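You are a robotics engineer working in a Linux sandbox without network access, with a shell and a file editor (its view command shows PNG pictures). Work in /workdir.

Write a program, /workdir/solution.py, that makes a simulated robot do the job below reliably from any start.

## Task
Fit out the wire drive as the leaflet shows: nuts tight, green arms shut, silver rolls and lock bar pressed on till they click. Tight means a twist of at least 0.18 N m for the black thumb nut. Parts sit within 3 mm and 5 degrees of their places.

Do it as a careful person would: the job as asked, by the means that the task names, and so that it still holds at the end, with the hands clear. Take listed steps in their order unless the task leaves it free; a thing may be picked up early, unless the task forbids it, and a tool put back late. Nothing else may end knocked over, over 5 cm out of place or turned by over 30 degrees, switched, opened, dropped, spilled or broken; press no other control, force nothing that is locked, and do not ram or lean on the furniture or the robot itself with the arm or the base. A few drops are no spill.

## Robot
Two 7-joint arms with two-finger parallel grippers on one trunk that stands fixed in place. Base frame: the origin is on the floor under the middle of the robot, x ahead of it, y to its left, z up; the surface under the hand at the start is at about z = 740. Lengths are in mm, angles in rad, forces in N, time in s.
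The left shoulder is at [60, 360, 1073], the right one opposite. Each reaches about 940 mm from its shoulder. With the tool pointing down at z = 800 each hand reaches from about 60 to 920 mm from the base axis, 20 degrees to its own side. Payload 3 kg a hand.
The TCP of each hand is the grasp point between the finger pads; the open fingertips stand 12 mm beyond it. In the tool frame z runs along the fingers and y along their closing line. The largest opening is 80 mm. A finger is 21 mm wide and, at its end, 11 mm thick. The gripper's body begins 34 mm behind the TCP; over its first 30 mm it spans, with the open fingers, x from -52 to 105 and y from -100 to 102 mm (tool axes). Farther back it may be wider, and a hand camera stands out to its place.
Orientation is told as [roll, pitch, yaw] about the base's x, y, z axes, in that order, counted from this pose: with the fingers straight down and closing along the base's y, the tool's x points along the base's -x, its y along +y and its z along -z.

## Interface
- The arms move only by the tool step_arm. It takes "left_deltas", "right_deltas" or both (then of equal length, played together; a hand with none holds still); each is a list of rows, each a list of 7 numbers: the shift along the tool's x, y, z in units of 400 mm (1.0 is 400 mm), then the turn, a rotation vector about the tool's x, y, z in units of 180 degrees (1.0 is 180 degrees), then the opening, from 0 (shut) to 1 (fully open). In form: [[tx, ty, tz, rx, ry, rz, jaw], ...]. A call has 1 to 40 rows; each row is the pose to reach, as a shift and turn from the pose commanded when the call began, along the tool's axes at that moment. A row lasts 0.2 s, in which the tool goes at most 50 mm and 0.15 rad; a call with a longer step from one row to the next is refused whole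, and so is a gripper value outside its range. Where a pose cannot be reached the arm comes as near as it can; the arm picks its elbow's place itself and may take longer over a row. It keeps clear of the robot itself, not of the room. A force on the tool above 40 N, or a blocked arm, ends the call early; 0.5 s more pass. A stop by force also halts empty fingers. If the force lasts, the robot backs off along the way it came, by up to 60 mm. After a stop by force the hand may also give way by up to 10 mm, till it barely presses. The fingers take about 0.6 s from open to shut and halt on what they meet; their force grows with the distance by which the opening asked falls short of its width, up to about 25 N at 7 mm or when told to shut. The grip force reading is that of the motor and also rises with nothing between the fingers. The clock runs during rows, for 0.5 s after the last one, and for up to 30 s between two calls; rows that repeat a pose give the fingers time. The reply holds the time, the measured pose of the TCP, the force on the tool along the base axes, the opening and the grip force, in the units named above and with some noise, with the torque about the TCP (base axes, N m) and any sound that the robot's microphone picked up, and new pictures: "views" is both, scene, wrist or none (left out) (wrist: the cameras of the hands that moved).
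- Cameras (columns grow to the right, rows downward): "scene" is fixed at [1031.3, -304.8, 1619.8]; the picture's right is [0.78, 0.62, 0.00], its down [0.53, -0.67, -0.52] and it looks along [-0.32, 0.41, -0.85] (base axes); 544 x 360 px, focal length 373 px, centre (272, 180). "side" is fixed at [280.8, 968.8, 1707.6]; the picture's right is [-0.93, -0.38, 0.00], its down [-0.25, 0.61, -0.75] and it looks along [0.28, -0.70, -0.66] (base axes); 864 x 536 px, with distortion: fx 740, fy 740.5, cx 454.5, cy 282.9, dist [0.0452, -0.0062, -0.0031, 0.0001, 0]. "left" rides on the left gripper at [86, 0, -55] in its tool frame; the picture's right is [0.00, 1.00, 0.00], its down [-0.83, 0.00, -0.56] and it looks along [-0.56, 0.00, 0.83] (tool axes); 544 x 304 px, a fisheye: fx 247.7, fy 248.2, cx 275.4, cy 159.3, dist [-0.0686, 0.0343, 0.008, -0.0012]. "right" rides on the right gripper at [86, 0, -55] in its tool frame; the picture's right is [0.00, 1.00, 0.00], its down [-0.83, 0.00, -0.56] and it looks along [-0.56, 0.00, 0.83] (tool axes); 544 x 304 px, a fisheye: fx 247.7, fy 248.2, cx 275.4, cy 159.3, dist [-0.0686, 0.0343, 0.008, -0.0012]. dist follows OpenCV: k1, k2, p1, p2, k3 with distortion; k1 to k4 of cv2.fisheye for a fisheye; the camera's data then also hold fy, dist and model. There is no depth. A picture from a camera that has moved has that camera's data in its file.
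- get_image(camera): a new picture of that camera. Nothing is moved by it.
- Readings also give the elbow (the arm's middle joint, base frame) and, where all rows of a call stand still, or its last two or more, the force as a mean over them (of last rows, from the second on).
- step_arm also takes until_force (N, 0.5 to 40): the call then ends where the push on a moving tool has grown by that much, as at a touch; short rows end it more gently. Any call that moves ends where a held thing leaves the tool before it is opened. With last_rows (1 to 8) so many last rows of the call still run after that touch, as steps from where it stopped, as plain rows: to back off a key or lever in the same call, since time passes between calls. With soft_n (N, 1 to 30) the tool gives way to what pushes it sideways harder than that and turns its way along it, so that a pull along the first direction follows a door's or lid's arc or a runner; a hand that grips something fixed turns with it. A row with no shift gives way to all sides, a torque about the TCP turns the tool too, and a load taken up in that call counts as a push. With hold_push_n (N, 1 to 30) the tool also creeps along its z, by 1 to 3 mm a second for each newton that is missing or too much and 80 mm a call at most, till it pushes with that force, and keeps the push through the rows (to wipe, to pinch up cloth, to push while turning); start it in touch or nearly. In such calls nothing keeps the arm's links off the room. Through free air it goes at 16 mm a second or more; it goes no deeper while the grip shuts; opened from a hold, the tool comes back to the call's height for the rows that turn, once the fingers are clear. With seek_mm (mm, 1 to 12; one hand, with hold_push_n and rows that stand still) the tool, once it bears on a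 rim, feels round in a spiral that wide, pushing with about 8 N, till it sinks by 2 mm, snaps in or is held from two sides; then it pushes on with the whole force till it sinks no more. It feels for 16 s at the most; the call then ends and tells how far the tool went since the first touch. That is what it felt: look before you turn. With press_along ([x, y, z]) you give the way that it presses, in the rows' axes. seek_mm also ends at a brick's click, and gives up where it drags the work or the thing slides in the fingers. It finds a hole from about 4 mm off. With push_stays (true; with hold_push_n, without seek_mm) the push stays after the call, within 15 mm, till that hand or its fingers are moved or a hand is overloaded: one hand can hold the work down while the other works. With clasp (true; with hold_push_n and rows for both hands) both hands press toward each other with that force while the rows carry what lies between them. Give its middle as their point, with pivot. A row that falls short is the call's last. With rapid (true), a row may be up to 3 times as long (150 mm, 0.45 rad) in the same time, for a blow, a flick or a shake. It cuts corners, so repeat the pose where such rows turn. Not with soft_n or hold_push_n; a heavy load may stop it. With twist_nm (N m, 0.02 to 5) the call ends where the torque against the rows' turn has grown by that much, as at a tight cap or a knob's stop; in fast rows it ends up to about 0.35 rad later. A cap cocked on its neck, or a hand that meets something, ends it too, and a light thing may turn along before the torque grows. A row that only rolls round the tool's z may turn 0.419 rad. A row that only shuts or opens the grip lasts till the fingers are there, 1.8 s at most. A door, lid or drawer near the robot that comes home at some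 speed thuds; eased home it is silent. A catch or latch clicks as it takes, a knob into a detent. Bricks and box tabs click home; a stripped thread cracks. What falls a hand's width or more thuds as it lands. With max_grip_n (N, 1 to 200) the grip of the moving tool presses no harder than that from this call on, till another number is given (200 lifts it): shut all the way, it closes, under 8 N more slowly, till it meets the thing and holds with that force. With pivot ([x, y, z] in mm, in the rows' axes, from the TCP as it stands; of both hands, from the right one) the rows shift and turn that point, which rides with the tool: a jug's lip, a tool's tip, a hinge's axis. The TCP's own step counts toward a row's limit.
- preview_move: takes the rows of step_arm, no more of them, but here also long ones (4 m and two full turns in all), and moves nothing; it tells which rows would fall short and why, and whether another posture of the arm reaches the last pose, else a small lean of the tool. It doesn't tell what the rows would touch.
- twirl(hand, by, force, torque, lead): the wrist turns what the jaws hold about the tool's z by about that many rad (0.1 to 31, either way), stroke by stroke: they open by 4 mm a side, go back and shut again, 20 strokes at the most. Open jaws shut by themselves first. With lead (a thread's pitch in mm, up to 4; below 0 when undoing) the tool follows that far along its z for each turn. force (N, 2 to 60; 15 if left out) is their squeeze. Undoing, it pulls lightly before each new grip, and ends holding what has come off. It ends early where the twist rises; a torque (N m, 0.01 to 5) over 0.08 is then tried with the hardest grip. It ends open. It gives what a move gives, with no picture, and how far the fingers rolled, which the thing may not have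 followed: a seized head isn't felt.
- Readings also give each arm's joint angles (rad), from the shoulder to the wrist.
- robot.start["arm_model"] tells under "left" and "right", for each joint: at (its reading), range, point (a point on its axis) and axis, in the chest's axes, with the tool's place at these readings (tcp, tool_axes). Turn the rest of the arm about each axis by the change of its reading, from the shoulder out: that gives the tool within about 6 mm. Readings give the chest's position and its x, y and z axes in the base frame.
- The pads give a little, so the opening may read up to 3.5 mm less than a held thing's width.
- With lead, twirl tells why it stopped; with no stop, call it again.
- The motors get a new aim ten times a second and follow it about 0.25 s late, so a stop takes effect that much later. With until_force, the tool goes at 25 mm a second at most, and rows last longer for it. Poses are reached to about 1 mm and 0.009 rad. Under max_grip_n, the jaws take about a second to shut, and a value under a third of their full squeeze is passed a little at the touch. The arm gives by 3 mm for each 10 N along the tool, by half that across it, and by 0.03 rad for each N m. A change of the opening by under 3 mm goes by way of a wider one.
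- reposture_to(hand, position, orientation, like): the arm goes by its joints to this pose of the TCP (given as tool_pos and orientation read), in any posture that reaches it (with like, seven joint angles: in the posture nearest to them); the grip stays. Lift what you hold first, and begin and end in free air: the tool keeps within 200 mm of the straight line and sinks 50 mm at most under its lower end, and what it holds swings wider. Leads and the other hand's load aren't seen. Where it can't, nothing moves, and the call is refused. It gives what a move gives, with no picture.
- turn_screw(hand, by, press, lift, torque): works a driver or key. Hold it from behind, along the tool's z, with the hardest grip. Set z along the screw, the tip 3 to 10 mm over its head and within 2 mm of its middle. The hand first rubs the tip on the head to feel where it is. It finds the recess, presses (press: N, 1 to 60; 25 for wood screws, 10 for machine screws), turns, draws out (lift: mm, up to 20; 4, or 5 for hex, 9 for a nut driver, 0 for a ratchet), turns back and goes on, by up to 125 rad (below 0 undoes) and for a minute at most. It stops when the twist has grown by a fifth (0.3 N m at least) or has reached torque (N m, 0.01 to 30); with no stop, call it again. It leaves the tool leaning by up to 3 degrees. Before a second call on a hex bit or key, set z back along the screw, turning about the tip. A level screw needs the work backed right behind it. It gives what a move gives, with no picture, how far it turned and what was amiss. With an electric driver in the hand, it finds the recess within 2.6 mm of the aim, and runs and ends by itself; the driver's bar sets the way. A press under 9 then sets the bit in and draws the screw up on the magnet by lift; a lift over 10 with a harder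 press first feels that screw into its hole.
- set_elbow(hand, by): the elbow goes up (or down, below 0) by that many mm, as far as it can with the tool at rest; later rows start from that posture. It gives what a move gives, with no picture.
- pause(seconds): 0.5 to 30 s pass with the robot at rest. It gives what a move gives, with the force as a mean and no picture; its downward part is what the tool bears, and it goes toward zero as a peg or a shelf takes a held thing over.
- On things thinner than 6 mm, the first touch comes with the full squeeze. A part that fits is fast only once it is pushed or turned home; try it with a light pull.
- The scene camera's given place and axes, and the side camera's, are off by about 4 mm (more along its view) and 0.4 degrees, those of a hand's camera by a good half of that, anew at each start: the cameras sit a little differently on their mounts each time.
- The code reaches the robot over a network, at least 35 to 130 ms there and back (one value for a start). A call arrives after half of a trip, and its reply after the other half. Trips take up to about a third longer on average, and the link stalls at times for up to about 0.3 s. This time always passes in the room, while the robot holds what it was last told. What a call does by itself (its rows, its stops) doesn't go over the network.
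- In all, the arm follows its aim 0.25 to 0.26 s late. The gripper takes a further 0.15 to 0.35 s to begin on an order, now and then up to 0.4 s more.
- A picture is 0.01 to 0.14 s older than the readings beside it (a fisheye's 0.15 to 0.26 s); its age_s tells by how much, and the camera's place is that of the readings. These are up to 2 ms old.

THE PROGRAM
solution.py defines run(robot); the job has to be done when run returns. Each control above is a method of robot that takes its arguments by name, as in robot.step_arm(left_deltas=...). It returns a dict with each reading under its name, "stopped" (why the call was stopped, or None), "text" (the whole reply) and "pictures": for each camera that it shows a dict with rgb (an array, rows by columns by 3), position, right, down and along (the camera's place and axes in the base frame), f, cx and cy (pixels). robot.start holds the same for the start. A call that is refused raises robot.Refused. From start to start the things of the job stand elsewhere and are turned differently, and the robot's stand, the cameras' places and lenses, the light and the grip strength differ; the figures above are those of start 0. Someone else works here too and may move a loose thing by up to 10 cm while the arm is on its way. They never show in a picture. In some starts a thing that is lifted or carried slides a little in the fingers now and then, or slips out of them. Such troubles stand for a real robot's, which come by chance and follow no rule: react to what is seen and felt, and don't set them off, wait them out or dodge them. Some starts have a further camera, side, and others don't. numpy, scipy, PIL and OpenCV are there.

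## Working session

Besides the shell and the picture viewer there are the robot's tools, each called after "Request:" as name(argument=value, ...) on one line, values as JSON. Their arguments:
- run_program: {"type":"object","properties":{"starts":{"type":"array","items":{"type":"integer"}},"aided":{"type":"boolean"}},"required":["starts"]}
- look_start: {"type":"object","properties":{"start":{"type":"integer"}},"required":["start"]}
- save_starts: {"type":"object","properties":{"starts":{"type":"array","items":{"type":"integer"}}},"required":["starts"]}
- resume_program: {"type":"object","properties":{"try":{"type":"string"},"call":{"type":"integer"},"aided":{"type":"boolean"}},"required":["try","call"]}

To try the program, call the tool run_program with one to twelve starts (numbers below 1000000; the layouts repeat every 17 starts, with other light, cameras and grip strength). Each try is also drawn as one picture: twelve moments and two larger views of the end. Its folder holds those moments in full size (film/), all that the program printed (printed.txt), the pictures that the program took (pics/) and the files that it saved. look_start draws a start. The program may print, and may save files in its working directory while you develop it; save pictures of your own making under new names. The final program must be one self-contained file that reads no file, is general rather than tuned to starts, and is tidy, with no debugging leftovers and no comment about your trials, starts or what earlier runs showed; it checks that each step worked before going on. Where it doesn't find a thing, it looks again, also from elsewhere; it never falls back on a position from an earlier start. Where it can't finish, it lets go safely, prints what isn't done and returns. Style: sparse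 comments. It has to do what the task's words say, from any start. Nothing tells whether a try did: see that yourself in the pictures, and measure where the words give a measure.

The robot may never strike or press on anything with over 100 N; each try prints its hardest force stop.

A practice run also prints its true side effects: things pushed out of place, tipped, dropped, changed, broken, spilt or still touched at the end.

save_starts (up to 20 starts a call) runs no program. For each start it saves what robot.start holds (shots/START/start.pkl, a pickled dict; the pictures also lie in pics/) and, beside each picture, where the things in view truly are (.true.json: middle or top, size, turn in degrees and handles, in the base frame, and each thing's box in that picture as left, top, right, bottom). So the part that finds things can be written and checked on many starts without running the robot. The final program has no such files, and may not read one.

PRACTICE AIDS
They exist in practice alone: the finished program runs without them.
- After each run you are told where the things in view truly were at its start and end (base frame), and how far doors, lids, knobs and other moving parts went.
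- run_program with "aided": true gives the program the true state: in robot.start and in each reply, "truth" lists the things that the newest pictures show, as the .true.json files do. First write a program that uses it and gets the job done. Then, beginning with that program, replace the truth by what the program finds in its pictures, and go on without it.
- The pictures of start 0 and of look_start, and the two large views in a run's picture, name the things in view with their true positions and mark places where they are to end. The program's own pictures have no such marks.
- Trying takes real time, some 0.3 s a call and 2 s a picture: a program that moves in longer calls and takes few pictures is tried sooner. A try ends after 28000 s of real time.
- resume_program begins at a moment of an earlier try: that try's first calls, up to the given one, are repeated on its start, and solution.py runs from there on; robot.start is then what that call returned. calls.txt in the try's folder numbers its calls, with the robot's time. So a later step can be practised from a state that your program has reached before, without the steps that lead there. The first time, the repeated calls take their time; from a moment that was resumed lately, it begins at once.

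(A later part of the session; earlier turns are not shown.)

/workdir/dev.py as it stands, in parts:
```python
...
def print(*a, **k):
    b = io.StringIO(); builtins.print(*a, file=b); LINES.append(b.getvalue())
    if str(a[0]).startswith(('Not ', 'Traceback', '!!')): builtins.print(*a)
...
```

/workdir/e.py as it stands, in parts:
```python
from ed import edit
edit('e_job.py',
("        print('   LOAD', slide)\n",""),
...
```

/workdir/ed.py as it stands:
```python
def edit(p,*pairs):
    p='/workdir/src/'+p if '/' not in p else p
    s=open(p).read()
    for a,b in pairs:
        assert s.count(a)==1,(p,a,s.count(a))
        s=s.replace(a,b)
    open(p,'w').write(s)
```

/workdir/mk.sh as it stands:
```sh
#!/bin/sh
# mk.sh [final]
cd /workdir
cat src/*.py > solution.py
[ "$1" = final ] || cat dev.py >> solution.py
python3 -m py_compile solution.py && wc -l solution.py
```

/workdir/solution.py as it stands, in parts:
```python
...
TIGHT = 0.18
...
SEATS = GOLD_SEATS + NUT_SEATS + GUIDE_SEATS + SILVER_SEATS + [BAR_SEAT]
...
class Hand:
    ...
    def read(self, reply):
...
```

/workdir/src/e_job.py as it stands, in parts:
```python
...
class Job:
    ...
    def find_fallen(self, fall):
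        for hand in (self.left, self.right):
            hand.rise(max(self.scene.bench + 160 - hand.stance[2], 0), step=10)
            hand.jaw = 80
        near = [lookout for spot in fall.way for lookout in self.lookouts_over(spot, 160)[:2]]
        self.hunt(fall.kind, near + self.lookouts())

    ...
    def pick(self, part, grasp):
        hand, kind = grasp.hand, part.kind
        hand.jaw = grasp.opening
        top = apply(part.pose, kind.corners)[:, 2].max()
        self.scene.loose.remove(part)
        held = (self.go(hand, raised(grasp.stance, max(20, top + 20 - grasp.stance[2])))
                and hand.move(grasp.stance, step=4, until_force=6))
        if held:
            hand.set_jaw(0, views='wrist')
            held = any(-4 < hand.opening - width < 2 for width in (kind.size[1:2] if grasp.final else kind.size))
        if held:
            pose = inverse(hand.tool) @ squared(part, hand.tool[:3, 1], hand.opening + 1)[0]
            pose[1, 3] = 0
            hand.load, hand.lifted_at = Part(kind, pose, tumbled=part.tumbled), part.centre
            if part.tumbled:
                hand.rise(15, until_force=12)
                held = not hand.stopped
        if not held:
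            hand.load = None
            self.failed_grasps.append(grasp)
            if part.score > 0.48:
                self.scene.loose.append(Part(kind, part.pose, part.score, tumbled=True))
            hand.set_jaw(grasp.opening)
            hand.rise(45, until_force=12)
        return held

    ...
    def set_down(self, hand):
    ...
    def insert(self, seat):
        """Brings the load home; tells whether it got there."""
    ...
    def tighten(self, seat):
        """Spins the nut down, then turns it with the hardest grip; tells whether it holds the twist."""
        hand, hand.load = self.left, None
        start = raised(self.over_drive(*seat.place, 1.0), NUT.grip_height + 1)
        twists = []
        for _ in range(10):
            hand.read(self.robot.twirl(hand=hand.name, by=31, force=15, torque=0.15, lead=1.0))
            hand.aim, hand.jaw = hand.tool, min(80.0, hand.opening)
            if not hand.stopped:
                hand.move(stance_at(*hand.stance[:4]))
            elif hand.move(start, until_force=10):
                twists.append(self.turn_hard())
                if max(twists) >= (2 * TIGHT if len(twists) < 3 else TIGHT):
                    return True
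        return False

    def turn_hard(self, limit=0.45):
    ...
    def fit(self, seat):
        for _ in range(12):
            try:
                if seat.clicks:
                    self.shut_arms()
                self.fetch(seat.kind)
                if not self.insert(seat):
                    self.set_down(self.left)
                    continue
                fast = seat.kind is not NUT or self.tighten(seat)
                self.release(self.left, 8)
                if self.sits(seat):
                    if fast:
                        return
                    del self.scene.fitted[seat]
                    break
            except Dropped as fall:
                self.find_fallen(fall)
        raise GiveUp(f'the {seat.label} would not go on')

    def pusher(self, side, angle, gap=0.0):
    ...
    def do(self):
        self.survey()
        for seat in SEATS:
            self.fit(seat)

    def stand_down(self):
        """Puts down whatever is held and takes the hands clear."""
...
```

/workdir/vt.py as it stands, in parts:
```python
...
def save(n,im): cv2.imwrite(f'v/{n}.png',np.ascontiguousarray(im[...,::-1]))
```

Request:
run_program(starts=[300,301,302,303,304,305])

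```text
start 300: the program ran to its end; ended at 823 s after 181 calls; force stops 0; side effects: none; picture: runs/039_start300/film.png
truly, at the start (base frame, mm): gold drive roll middle [594.0, 221.0, 746.0], turned -53.0 degrees; gold drive roll middle [646.0, 376.0, 746.0], turned -57.0 degrees; blue wire guide middle [724.0, 355.0, 757.0], turned -56.0 degrees; yellow wire guide middle [775.0, 234.0, 757.0], turned -57.0 degrees; white wire guide middle [768.0, 301.0, 757.0], turned -88.0 degrees; black thumb nut middle [674.0, 265.0, 752.0], turned -56.0 degrees; silver pressure roll middle [652.0, -146.0, 746.0], turned -100.0 degrees; black thumb nut middle [837.0, 198.0, 752.0], turned -63.0 degrees; silver pressure roll middle [651.0, -229.0, 746.0], turned -120.0 degrees; red lock bar middle [790.0, -231.0, 748.0], turned -93.0 degrees; right pressure arm middle [789.0, -12.0, 787.0], turned to 45.0 degrees (shut 0.0, open 45.0); left pressure arm middle [789.0, 112.0, 787.0], turned to 45.0 degrees (shut 0.0, open 45.0)
truly, at the end (base frame, mm): gold drive roll middle [694.0, 14.0, 792.0], turned -93.0 degrees; gold drive roll middle [695.0, 86.0, 792.0], turned -97.0 degrees; blue wire guide middle [715.0, 128.0, 797.0], turned -90.0 degrees; yellow wire guide middle [715.0, 50.0, 797.0], turned -90.0 degrees; white wire guide middle [715.0, -28.0, 797.0], turned -90.0 degrees; black thumb nut middle [695.0, 86.0, 810.0], turned -124.0 degrees; silver pressure roll middle [736.0, 86.0, 792.0], turned -50.0 degrees; black thumb nut middle [695.0, 14.0, 810.0], turned -84.0 degrees; silver pressure roll middle [736.0, 14.0, 792.0], turned -69.0 degrees; red lock bar middle [779.0, 50.0, 812.0], turned -90.0 degrees
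truly, parts that move: right pressure arm turns from 0 (shut) to 45 (open) degrees: 45 at the start, -0 to 45 on the way, 0.1 at the end; left pressure arm turns from 0 (shut) to 45 (open) degrees: 45 at the start, -0 to 45 on the way, 0.1 at the end

start 301: the program ran to its end; ended at 916 s after 210 calls; force stops 0; side effects: none; picture: runs/039_start301/film.png
truly, at the start (base frame, mm): gold drive roll middle [638.0, 239.0, 746.0], turned -122.0 degrees; gold drive roll middle [612.0, 307.0, 746.0], turned -83.0 degrees; blue wire guide middle [820.0, 389.0, 757.0], turned -98.0 degrees; yellow wire guide middle [767.0, 315.0, 757.0], turned -80.0 degrees; white wire guide middle [801.0, 267.0, 757.0], turned -117.0 degrees; black thumb nut middle [739.0, 271.0, 752.0], turned -85.0 degrees; silver pressure roll middle [615.0, -164.0, 746.0], turned -75.0 degrees; black thumb nut middle [714.0, 356.0, 752.0], turned -78.0 degrees; silver pressure roll middle [716.0, -233.0, 746.0], turned -115.0 degrees; red lock bar middle [832.0, -196.0, 748.0], turned -88.0 degrees; left pressure arm middle [789.0, 112.0, 787.0], turned to 45.0 degrees (shut 0.0, open 45.0); right pressure arm middle [789.0, -12.0, 787.0], turned to 45.0 degrees (shut 0.0, open 45.0)
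truly, at the end (base frame, mm): gold drive roll middle [695.0, 86.0, 792.0], turned -162.0 degrees; gold drive roll middle [695.0, 14.0, 792.0], turned -123.0 degrees; blue wire guide middle [715.0, 128.0, 797.0], turned -90.0 degrees; yellow wire guide middle [715.0, 50.0, 797.0], turned -90.0 degrees; white wire guide middle [715.0, -28.0, 797.0], turned -90.0 degrees; black thumb nut middle [694.0, 14.0, 810.0], turned -127.0 degrees; silver pressure roll middle [736.0, 86.0, 792.0], turned -24.0 degrees; black thumb nut middle [694.0, 86.0, 810.0], turned -143.0 degrees; silver pressure roll middle [735.0, 14.0, 792.0], turned -64.0 degrees; red lock bar middle [779.0, 50.0, 812.0], turned -90.0 degrees
truly, parts that move: left pressure arm turns from 0 (shut) to 45 (open) degrees: 45 at the start, -0 to 45 on the way, 0 at the end; right pressure arm turns from 0 (shut) to 45 (open) degrees: 45 at the start, -0 to 45 on the way, -0 at the end

start 302: the program ran to its end; ended at 968 s after 229 calls; force stops 0; side effects: none; picture: runs/039_start302/film.png
truly, at the start (base frame, mm): gold drive roll middle [634.0, 219.0, 746.0], turned -76.0 degrees; gold drive roll middle [583.0, 350.0, 746.0], turned -95.0 degrees; blue wire guide middle [775.0, 308.0, 757.0], turned -124.0 degrees; yellow wire guide middle [939.0, 241.0, 757.0], turned -98.0 degrees; white wire guide middle [806.0, 202.0, 757.0], turned -76.0 degrees; black thumb nut middle [753.0, 255.0, 752.0], turned -75.0 degrees; silver pressure roll middle [639.0, -141.0, 746.0], turned -104.0 degrees; black thumb nut middle [812.0, 377.0, 752.0], turned -80.0 degrees; silver pressure roll middle [601.0, -245.0, 746.0], turned -115.0 degrees; red lock bar middle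 [782.0, -169.0, 748.0], turned -123.0 degrees
truly, at the end (base frame, mm): gold drive roll middle [695.0, 86.0, 792.0], turned -116.0 degrees; gold drive roll middle [694.0, 14.0, 792.0], turned -135.0 degrees; blue wire guide middle [715.0, 128.0, 797.0], turned -90.0 degrees; yellow wire guide middle [715.0, 50.0, 797.0], turned -90.0 degrees; white wire guide middle [715.0, -28.0, 797.0], turned -90.0 degrees; black thumb nut middle [694.0, 86.0, 810.0], turned -140.0 degrees; silver pressure roll middle [736.0, 86.0, 792.0], turned -44.0 degrees; black thumb nut middle [694.0, 14.0, 810.0], turned -143.0 degrees; silver pressure roll middle [736.0, 14.0, 792.0], turned -66.0 degrees; red lock bar middle [779.0, 50.0, 812.0], turned -90.0 degrees
truly, parts that move: left pressure arm turns from 0 (shut) to 45 (open) degrees: 45 at the start, -0 to 45 on the way, 0.2 at the end; right pressure arm turns from 0 (shut) to 45 (open) degrees: 45 at the start, -0 to 45 on the way, 0.3 at the end

start 303: the program ran to its end; ended at 910 s after 217 calls; force stops 0; side effects: none; picture: runs/039_start303/film.png
truly, at the start (base frame, mm): gold drive roll middle [649.0, 187.0, 746.0], turned -111.0 degrees; gold drive roll middle [705.0, 348.0, 746.0], turned -67.0 degrees; blue wire guide middle [827.0, 383.0, 757.0], turned -90.0 degrees; yellow wire guide middle [847.0, 204.0, 757.0], turned -62.0 degrees; white wire guide middle [828.0, 263.0, 757.0], turned -51.0 degrees; black thumb nut middle [760.0, 267.0, 752.0], turned -99.0 degrees; silver pressure roll middle [608.0, -69.0, 746.0], turned -103.0 degrees; black thumb nut middle [683.0, 260.0, 752.0], turned -92.0 degrees; silver pressure roll middle [727.0, -188.0, 746.0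], turned -85.0 degrees; red lock bar middle [793.0, -132.0, 748.0], turned -106.0 degrees; right pressure arm middle [789.0, -12.0, 787.0], turned to 45.0 degrees (shut 0.0, open 45.0); left pressure arm middle [789.0, 112.0, 787.0], turned to 45.0 degrees (shut 0.0, open 45.0)
truly, at the end (base frame, mm): gold drive roll middle [694.0, 14.0, 792.0], turned -148.0 degrees; gold drive roll middle [695.0, 86.0, 792.0], turned -103.0 degrees; blue wire guide middle [715.0, 128.0, 797.0], turned -90.0 degrees; yellow wire guide middle [715.0, 50.0, 797.0], turned -90.0 degrees; white wire guide middle [715.0, -28.0, 797.0], turned -90.0 degrees; black thumb nut middle [694.0, 14.0, 810.0], turned -168.0 degrees; silver pressure roll middle [736.0, 86.0, 792.0], turned -93.0 degrees; black thumb nut middle [695.0, 86.0, 810.0], turned -153.0 degrees; silver pressure roll middle [736.0, 14.0, 792.0], turned -24.0 degrees; red lock bar middle [779.0, 50.0, 812.0], turned -90.0 degrees
truly, parts that move: right pressure arm turns from 0 (shut) to 45 (open) degrees: 45 at the start, -0 to 45 on the way, 0 at the end; left pressure arm turns from 0 (shut) to 45 (open) degrees: 45 at the start, -0 to 45 on the way, 0.2 at the end

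start 304: the program ran to its end; ended at 1078 s after 246 calls; force stops 0; side effects: none; picture: runs/039_start304/film.png
truly, at the start (base frame, mm): gold drive roll middle [677.0, 241.0, 746.0], turned -120.0 degrees; gold drive roll middle [689.0, 310.0, 746.0], turned -66.0 degrees; blue wire guide middle [860.0, 417.0, 757.0], turned -118.0 degrees; yellow wire guide middle [814.0, 284.0, 757.0], turned -109.0 degrees; white wire guide middle [774.0, 267.0, 757.0], turned -83.0 degrees; black thumb nut middle [736.0, 234.0, 752.0], turned -87.0 degrees; silver pressure roll middle [668.0, -131.0, 746.0], turned -103.0 degrees; black thumb nut middle [770.0, 318.0, 752.0], turned -101.0 degrees; silver pressure roll middle [693.0, -275.0, 746.0], turned -71.0 degrees; red lock bar middle [767.0, -148.0, 748.0], turned -102.0 degrees; right pressure arm middle [789.0, -12.0, 787.0], turned to 45.0 degrees (shut 0.0, open 45.0)
truly, at the end (base frame, mm): gold drive roll middle [694.0, 86.0, 792.0], turned -153.0 degrees; gold drive roll middle [694.0, 14.0, 792.0], turned -106.0 degrees; blue wire guide middle [715.0, 128.0, 797.0], turned -90.0 degrees; yellow wire guide middle [715.0, 50.0, 797.0], turned -90.0 degrees; white wire guide middle [715.0, -28.0, 797.0], turned -90.0 degrees; black thumb nut middle [695.0, 86.0, 810.0], turned -112.0 degrees; silver pressure roll middle [736.0, 86.0, 792.0], turned -33.0 degrees; black thumb nut middle [695.0, 14.0, 810.0], turned -165.0 degrees; silver pressure roll middle [736.0, 14.0, 792.0], turned -21.0 degrees; red lock bar middle [779.0, 50.0, 812.0], turned -90.0 degrees
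truly, parts that move: right pressure arm turns from 0 (shut) to 45 (open) degrees: 45 at the start, -0 to 45 on the way, 0.3 at the end; left pressure arm turns from 0 (shut) to 45 (open) degrees: 45 at the start, -0 to 45 on the way, 0.4 at the end

start 305: the program ran to its end; ended at 850 s after 204 calls; force stops 0; side effects: none; picture: runs/039_start305/film.png
truly, at the start (base frame, mm): gold drive roll middle [622.0, 239.0, 746.0], turned -56.0 degrees; gold drive roll middle [695.0, 325.0, 746.0], turned -74.0 degrees; blue wire guide middle [750.0, 371.0, 757.0], turned -90.0 degrees; yellow wire guide middle [944.0, 286.0, 757.0], turned -59.0 degrees; white wire guide middle [781.0, 228.0, 757.0], turned -109.0 degrees; black thumb nut middle [735.0, 250.0, 752.0], turned -96.0 degrees; silver pressure roll middle [662.0, -154.0, 746.0], turned -97.0 degrees; black thumb nut middle [794.0, 351.0, 752.0], turned -118.0 degrees; silver pressure roll middle [598.0, -155.0, 746.0], turned -68.0 degrees; red lock bar middle [831.0, -168.0, 748.0], turned -71.0 degrees; right pressure arm middle [789.0, -12.0, 787.0], turned to 45.0 degrees (shut 0.0, open 45.0); left pressure arm middle [789.0, 112.0, 787.0], turned to 45.0 degrees (shut 0.0, open 45.0)
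truly, at the end (base frame, mm): gold drive roll middle [695.0, 14.0, 792.0], turned -100.0 degrees; gold drive roll middle [694.0, 86.0, 792.0], turned -122.0 degrees; blue wire guide middle [715.0, 128.0, 797.0], turned -90.0 degrees; yellow wire guide middle [715.0, 50.0, 797.0], turned -90.0 degrees; white wire guide middle [715.0, -28.0, 797.0], turned -90.0 degrees; black thumb nut middle [694.0, 14.0, 810.0], turned -158.0 degrees; silver pressure roll middle [735.0, 14.0, 792.0], turned -47.0 degrees; black thumb nut middle [695.0, 86.0, 810.0], turned 180.0 degrees; silver pressure roll middle [736.0, 86.0, 792.0], turned -18.0 degrees; red lock bar middle [779.0, 50.0, 812.0], turned -90.0 degrees
truly, parts that move: right pressure arm turns from 0 (shut) to 45 (open) degrees: 45 at the start, -0 to 45 on the way, -0 at the end; left pressure arm turns from 0 (shut) to 45 (open) degrees: 45 at the start, -0 to 45 on the way, 0.6 at the end
```

```bash
cd /workdir; for d in runs/039_*; do echo $d; cat $d/printed.txt | head -5; done; ls runs/039_start300; sed -n 60,75p runs/039_start300/calls.txt | cut -c1-260
```

```text
runs/039_start300
runs/039_start301
runs/039_start302
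runs/039_start303
runs/039_start304
runs/039_start305
calls.txt
film
film.png
pics
printed.txt
solution.py
60 347.1 s step_arm
61 349.9 s step_arm
62 353.0 s step_arm
63 355.3 s step_arm
64 357.1 s step_arm
65 358.7 s step_arm
66 362.2 s step_arm
67 366.1 s step_arm
68 367.5 s step_arm
69 368.3 s step_arm
70 433.2 s twirl
71 434.0 s step_arm
72 497.4 s twirl
73 498.2 s step_arm
74 534.5 s twirl
75 538.1 s step_arm
```

View /workdir/runs/039_start304/film.png

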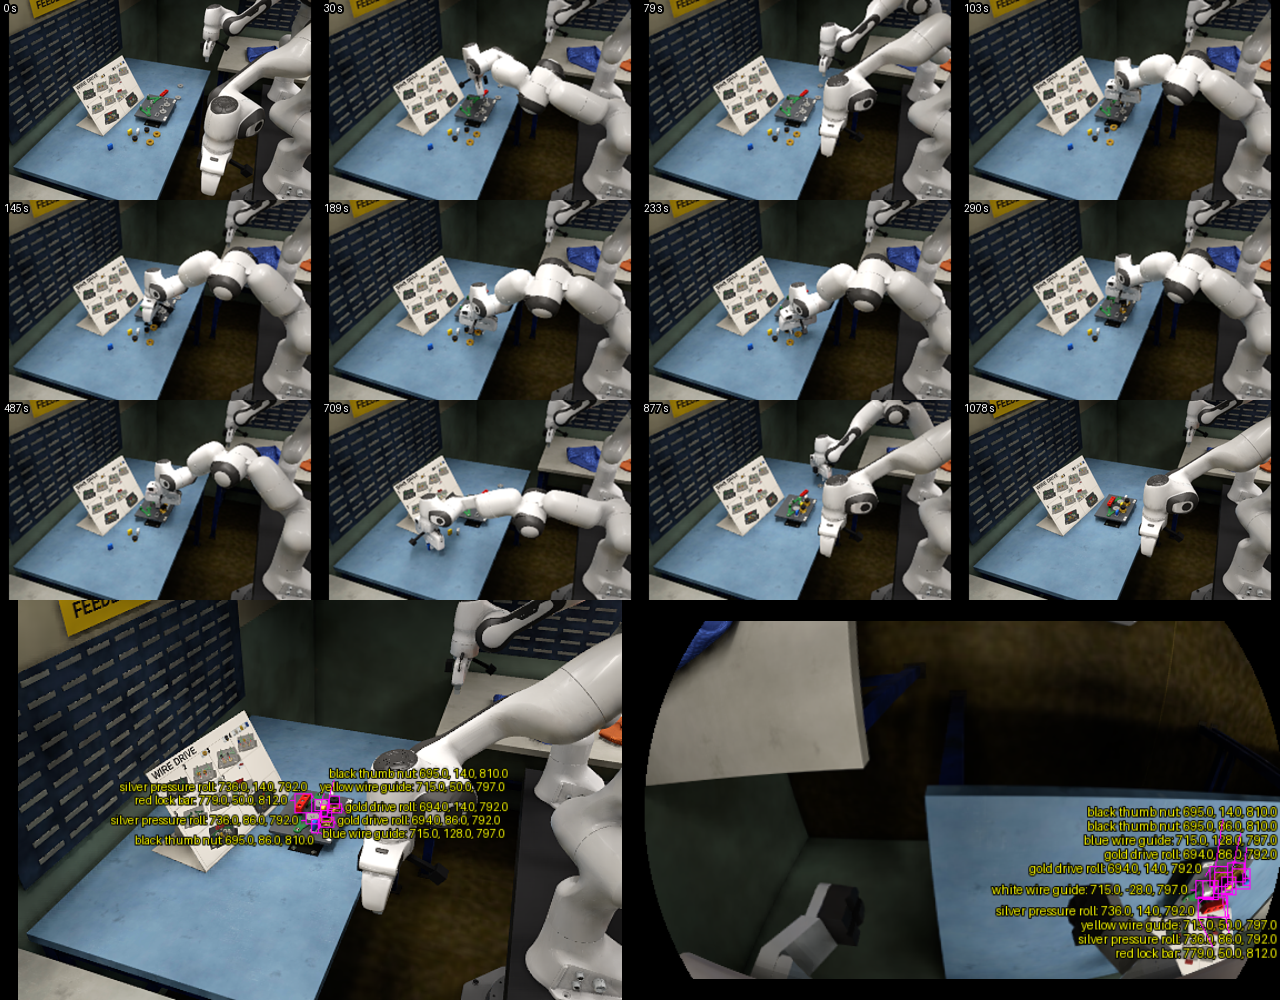

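```bash
cd /workdir && python3 - <<'E'
from ed import edit
edit('e_job.py',
("""                if max(twists) >= (2 * TIGHT if len(twists) < 3 else TIGHT):
                    return True
""","""                if max(twists) >= (2 * TIGHT if len(twists) < 3 else TIGHT):
                    print(f'The {seat.label} is tight: {max(twists):.2f} N m')
                    return True
"""),
("""                if not self.insert(seat):
                    self.set_down(self.left)
""","""                if not self.insert(seat):
                    print(f'The {seat.label} needs a new grip')
                    self.set_down(self.left)
"""),
("""            except Dropped as fall:
                self.find_fallen(fall)
""","""            except Dropped as fall:
                print(f'The {seat.label} slipped out of the fingers')
                self.find_fallen(fall)
"""),
("""        if not held:
            hand.load = None
""","""        if not held:
            print(f'The grasp of a {kind.name} failed')
            hand.load = None
"""),
("""        for seat in SEATS:
            self.fit(seat)
""","""        for seat in SEATS:
            self.fit(seat)
        print('The wire drive is fitted out')
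"""))
E
./mk.sh final; cp solution.py old/final_040.py; ls v | head -50; ls shots | wc -l; python3 - <<'E'
import json,glob
f=sorted(glob.glob('/workdir/shots/*/pics/*scene*.true.json'))[0]
print(f); print(open(f).read()[:1500])
E
```

```text
1731 solution.py
a.png
b.png
c.png
left0.png
left1.png
right0.png
right1.png
scene0.png
scene1.png
57
/workdir/shots/0/pics/000_scene.true.json
{"time_s": 0.0, "things": [{"name": "gold drive roll", "centre": [670.0, 233.0, 746.0], "size": [40.0, 40.0, 12.0], "yaw": -106.0, "tilt": 0, "foot_top_z": [740.0, 752.0], "box": [282, 139, 296, 152]}, {"name": "gold drive roll", "centre": [651.0, 325.0, 746.0], "size": [40.0, 40.0, 12.0], "yaw": -126.0, "tilt": 0, "foot_top_z": [740.0, 752.0], "box": [296, 117, 310, 129]}, {"name": "blue wire guide", "centre": [817.0, 384.0, 757.0], "size": [24.0, 12.0, 34.0], "yaw": -59.0, "tilt": 0, "foot_top_z": [740.0, 774.0], "box": [358, 129, 364, 142]}, {"name": "yellow wire guide", "centre": [809.0, 328.0, 757.0], "size": [24.0, 12.0, 34.0], "yaw": -64.0, "tilt": 0, "foot_top_z": [740.0, 774.0], "box": [345, 140, 352, 153]}, {"name": "white wire guide", "centre": [745.0, 261.0, 757.0], "size": [24.0, 12.0, 34.0], "yaw": -56.0, "tilt": 0, "foot_top_z": [740.0, 774.0], "box": [314, 143, 319, 157]}, {"name": "black thumb nut", "centre": [633.0, 138.0, 752.0], "size": [28.0, 28.0, 24.0], "yaw": -82.0, "tilt": 0, "foot_top_z": [740.0, 764.0], "box": [253, 152, 264, 164]}, {"name": "silver pressure roll", "centre": [604.0, -101.0, 746.0], "size": [40.0, 40.0, 12.0], "yaw": -110.0, "tilt": 0, "foot_top_z": [740.0, 752.0], "box": [183, 206, 199, 221]}, {"name": "black thumb nut", "centre": [898.0, 238.0, 752.0], "size": [28.0, 28.0, 24.0], "yaw": -95.0, "tilt": 0, "foot_top_z": [740.0, 764.0], "box": [352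, 179, 364, 191]}, {"name": "silver pressure roll", "centre": [640.0, -203.0, 746.0], "s
```

```bash
cd /workdir && python3 - <<'E'
import cv2,glob,numpy as np
from PIL import Image
ims=[]
for s in (300,301,302,303,304,305):
    fs=sorted(glob.glob(f'runs/039_start{s}/pics/*left.png'))
    ims.append(np.array(Image.open(fs[-1]).convert('RGB')))
    print(s,len(fs),fs[-1])
Image.fromarray(np.vstack([np.hstack(ims[k:k+2]) for k in (0,2,4)])).save('v/a.png')
fs=sorted(glob.glob('runs/039_start302/pics/*left.png'))[:9]
ims=[np.array(Image.open(f).convert('RGB')) for f in fs]
Image.fromarray(np.vstack([np.hstack(ims[k:k+3]) for k in (0,3,6)])).save('v/b.png')
E
```

```text
300 55 runs/039_start300/pics/212_left.png
301 57 runs/039_start301/pics/245_left.png
302 68 runs/039_start302/pics/262_left.png
303 67 runs/039_start303/pics/252_left.png
304 77 runs/039_start304/pics/287_left.png
305 61 runs/039_start305/pics/238_left.png
```

View /workdir/v/a.png

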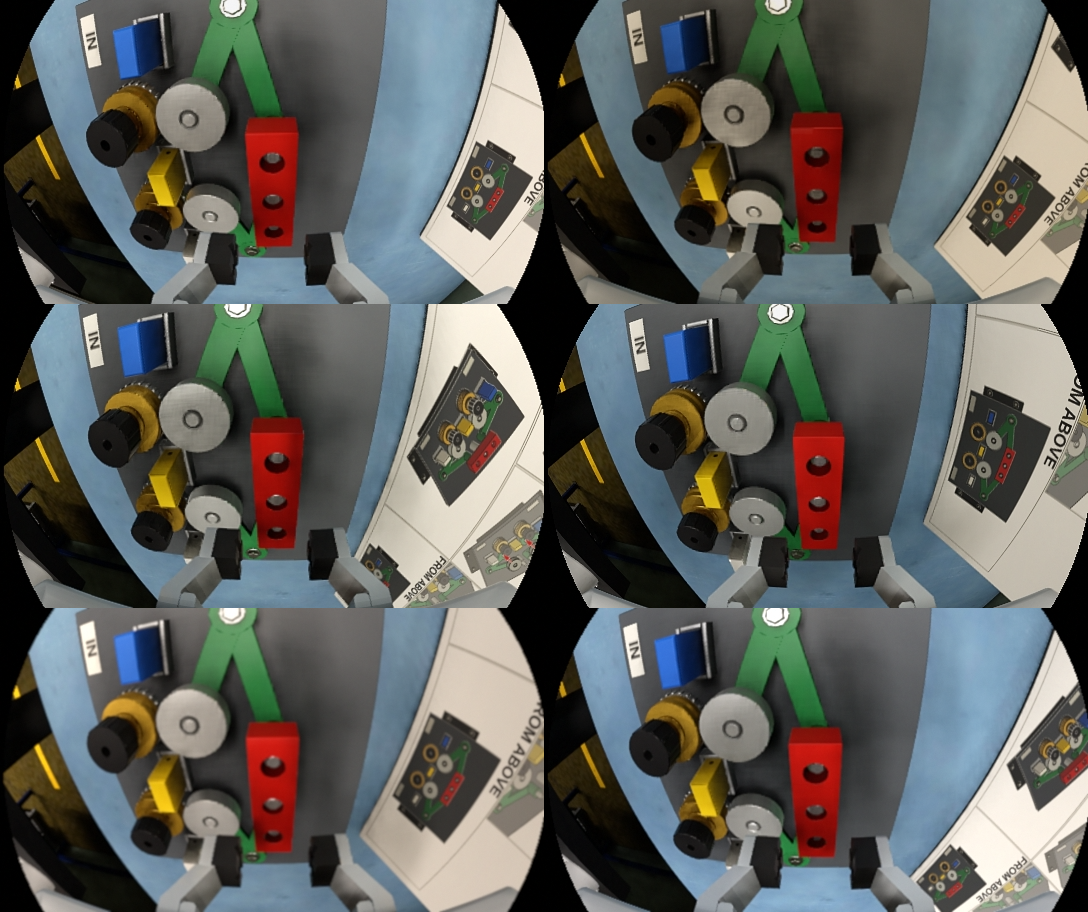

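View /workdir/v/b.png

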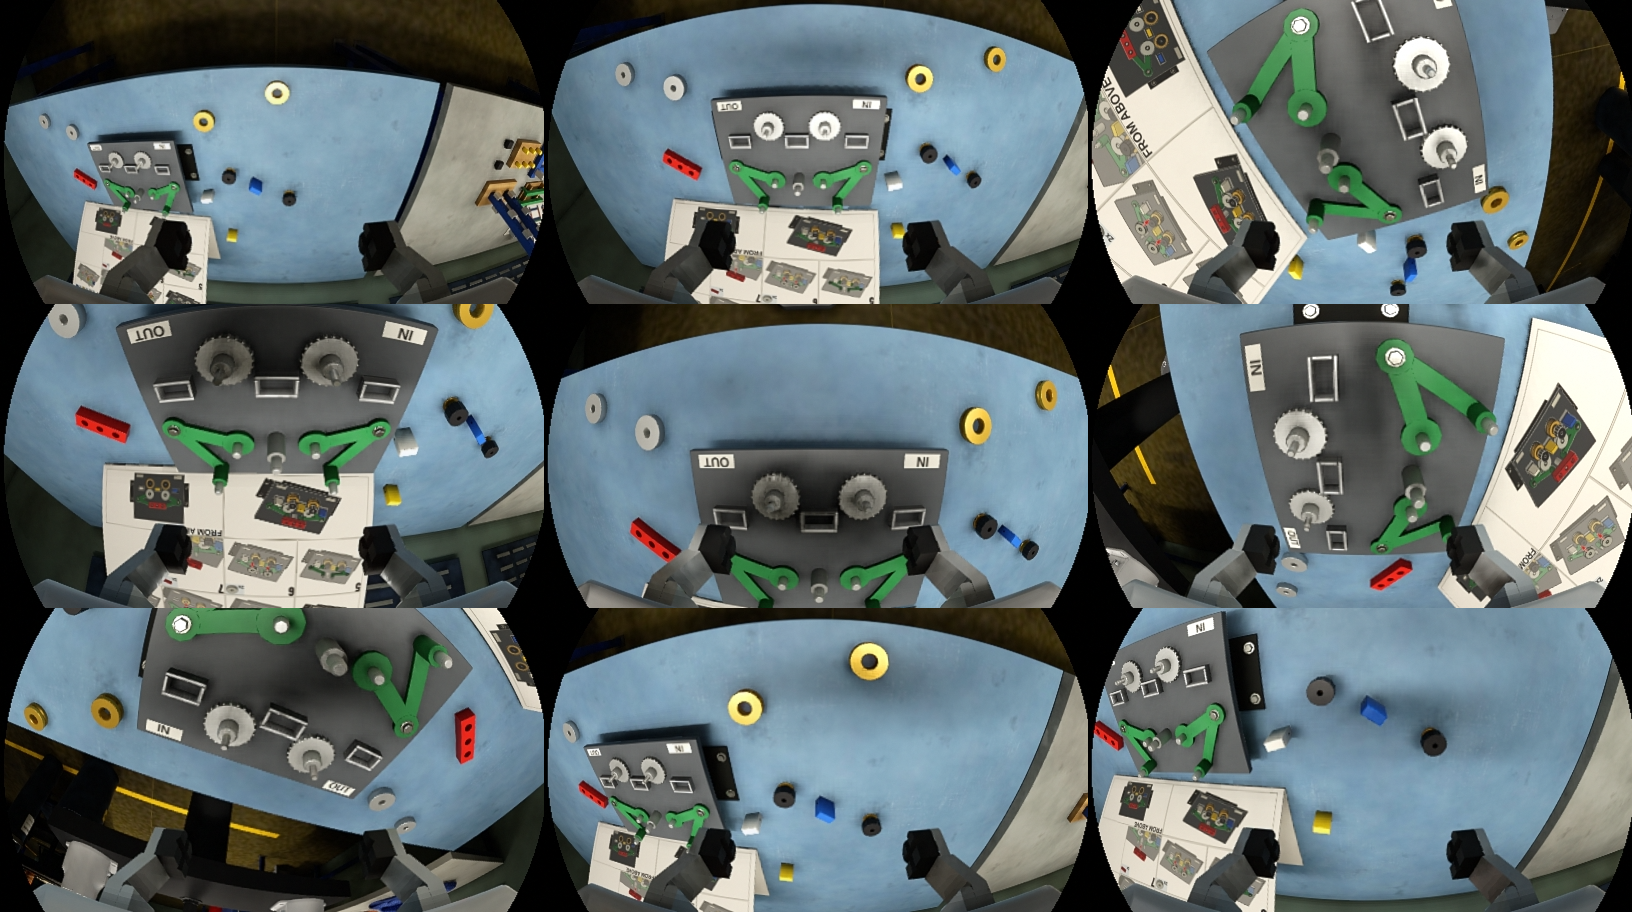

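```bash
cd /workdir && ls runs | head -12; ls pics | head; for d in runs/002* runs/003*; do echo $d; ls $d $d/pics | head -40; done
```

```text
002_start0
003_start0
004_start0
005_start0
006_start0
007_start10
008_start10
009_start0
010_start0
011_start0
012_start3
015_start0
runs/002_start0
runs/002_start0:
calls.txt
drv0.pkl
drv1.pkl
drv2.pkl
drv3.pkl
drv4.pkl
drv5.pkl
drv6.pkl
drv7.pkl
drv8.pkl
film.png
leaf0.pkl
leaf1.pkl
leaf10.pkl
leaf11.pkl
leaf2.pkl
leaf3.pkl
leaf4.pkl
leaf5.pkl
leaf6.pkl
leaf7.pkl
leaf8.pkl
leaf9.pkl
printed.txt
solution.py
runs/003_start0
runs/003_start0:
calls.txt
drv0.pkl
drv1.pkl
drv10.pkl
drv2.pkl
drv3.pkl
drv4.pkl
drv5.pkl
drv6.pkl
drv7.pkl
drv8.pkl
drv9.pkl
film.png
leaf0.pkl
leaf1.pkl
leaf10.pkl
leaf11.pkl
leaf2.pkl
leaf3.pkl
leaf4.pkl
leaf5.pkl
leaf6.pkl
leaf7.pkl
leaf8.pkl
leaf9.pkl
printed.txt
solution.pyls: cannot access 'runs/002_start0/pics': No such file or directory
ls: cannot access 'runs/003_start0/pics': No such file or directory
```

```bash
cd /workdir && python3 - <<'E'
import pickle,numpy as np
from PIL import Image
def rgb(o):
    if isinstance(o,dict):
        if 'rgb' in o: return o['rgb']
        for v in o.values():
            r=rgb(v)
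            if r is not None: return r
    if isinstance(o,(list,tuple)):
        for v in o:
            r=rgb(v)
            if r is not None: return r
ims=[rgb(pickle.load(open(f'runs/003_start0/leaf{k}.pkl','rb'))) for k in range(12)]
print([i.shape for i in ims])
Image.fromarray(np.vstack([np.hstack([i[::-1,::-1] for i in ims[k:k+3]]) for k in (0,3,6,9)])).save('v/a.png')
E
```

```text
[(304, 544, 3), (304, 544, 3), (304, 544, 3), (304, 544, 3), (304, 544, 3), (304, 544, 3), (304, 544, 3), (304, 544, 3), (304, 544, 3), (304, 544, 3), (304, 544, 3), (304, 544, 3)]
```

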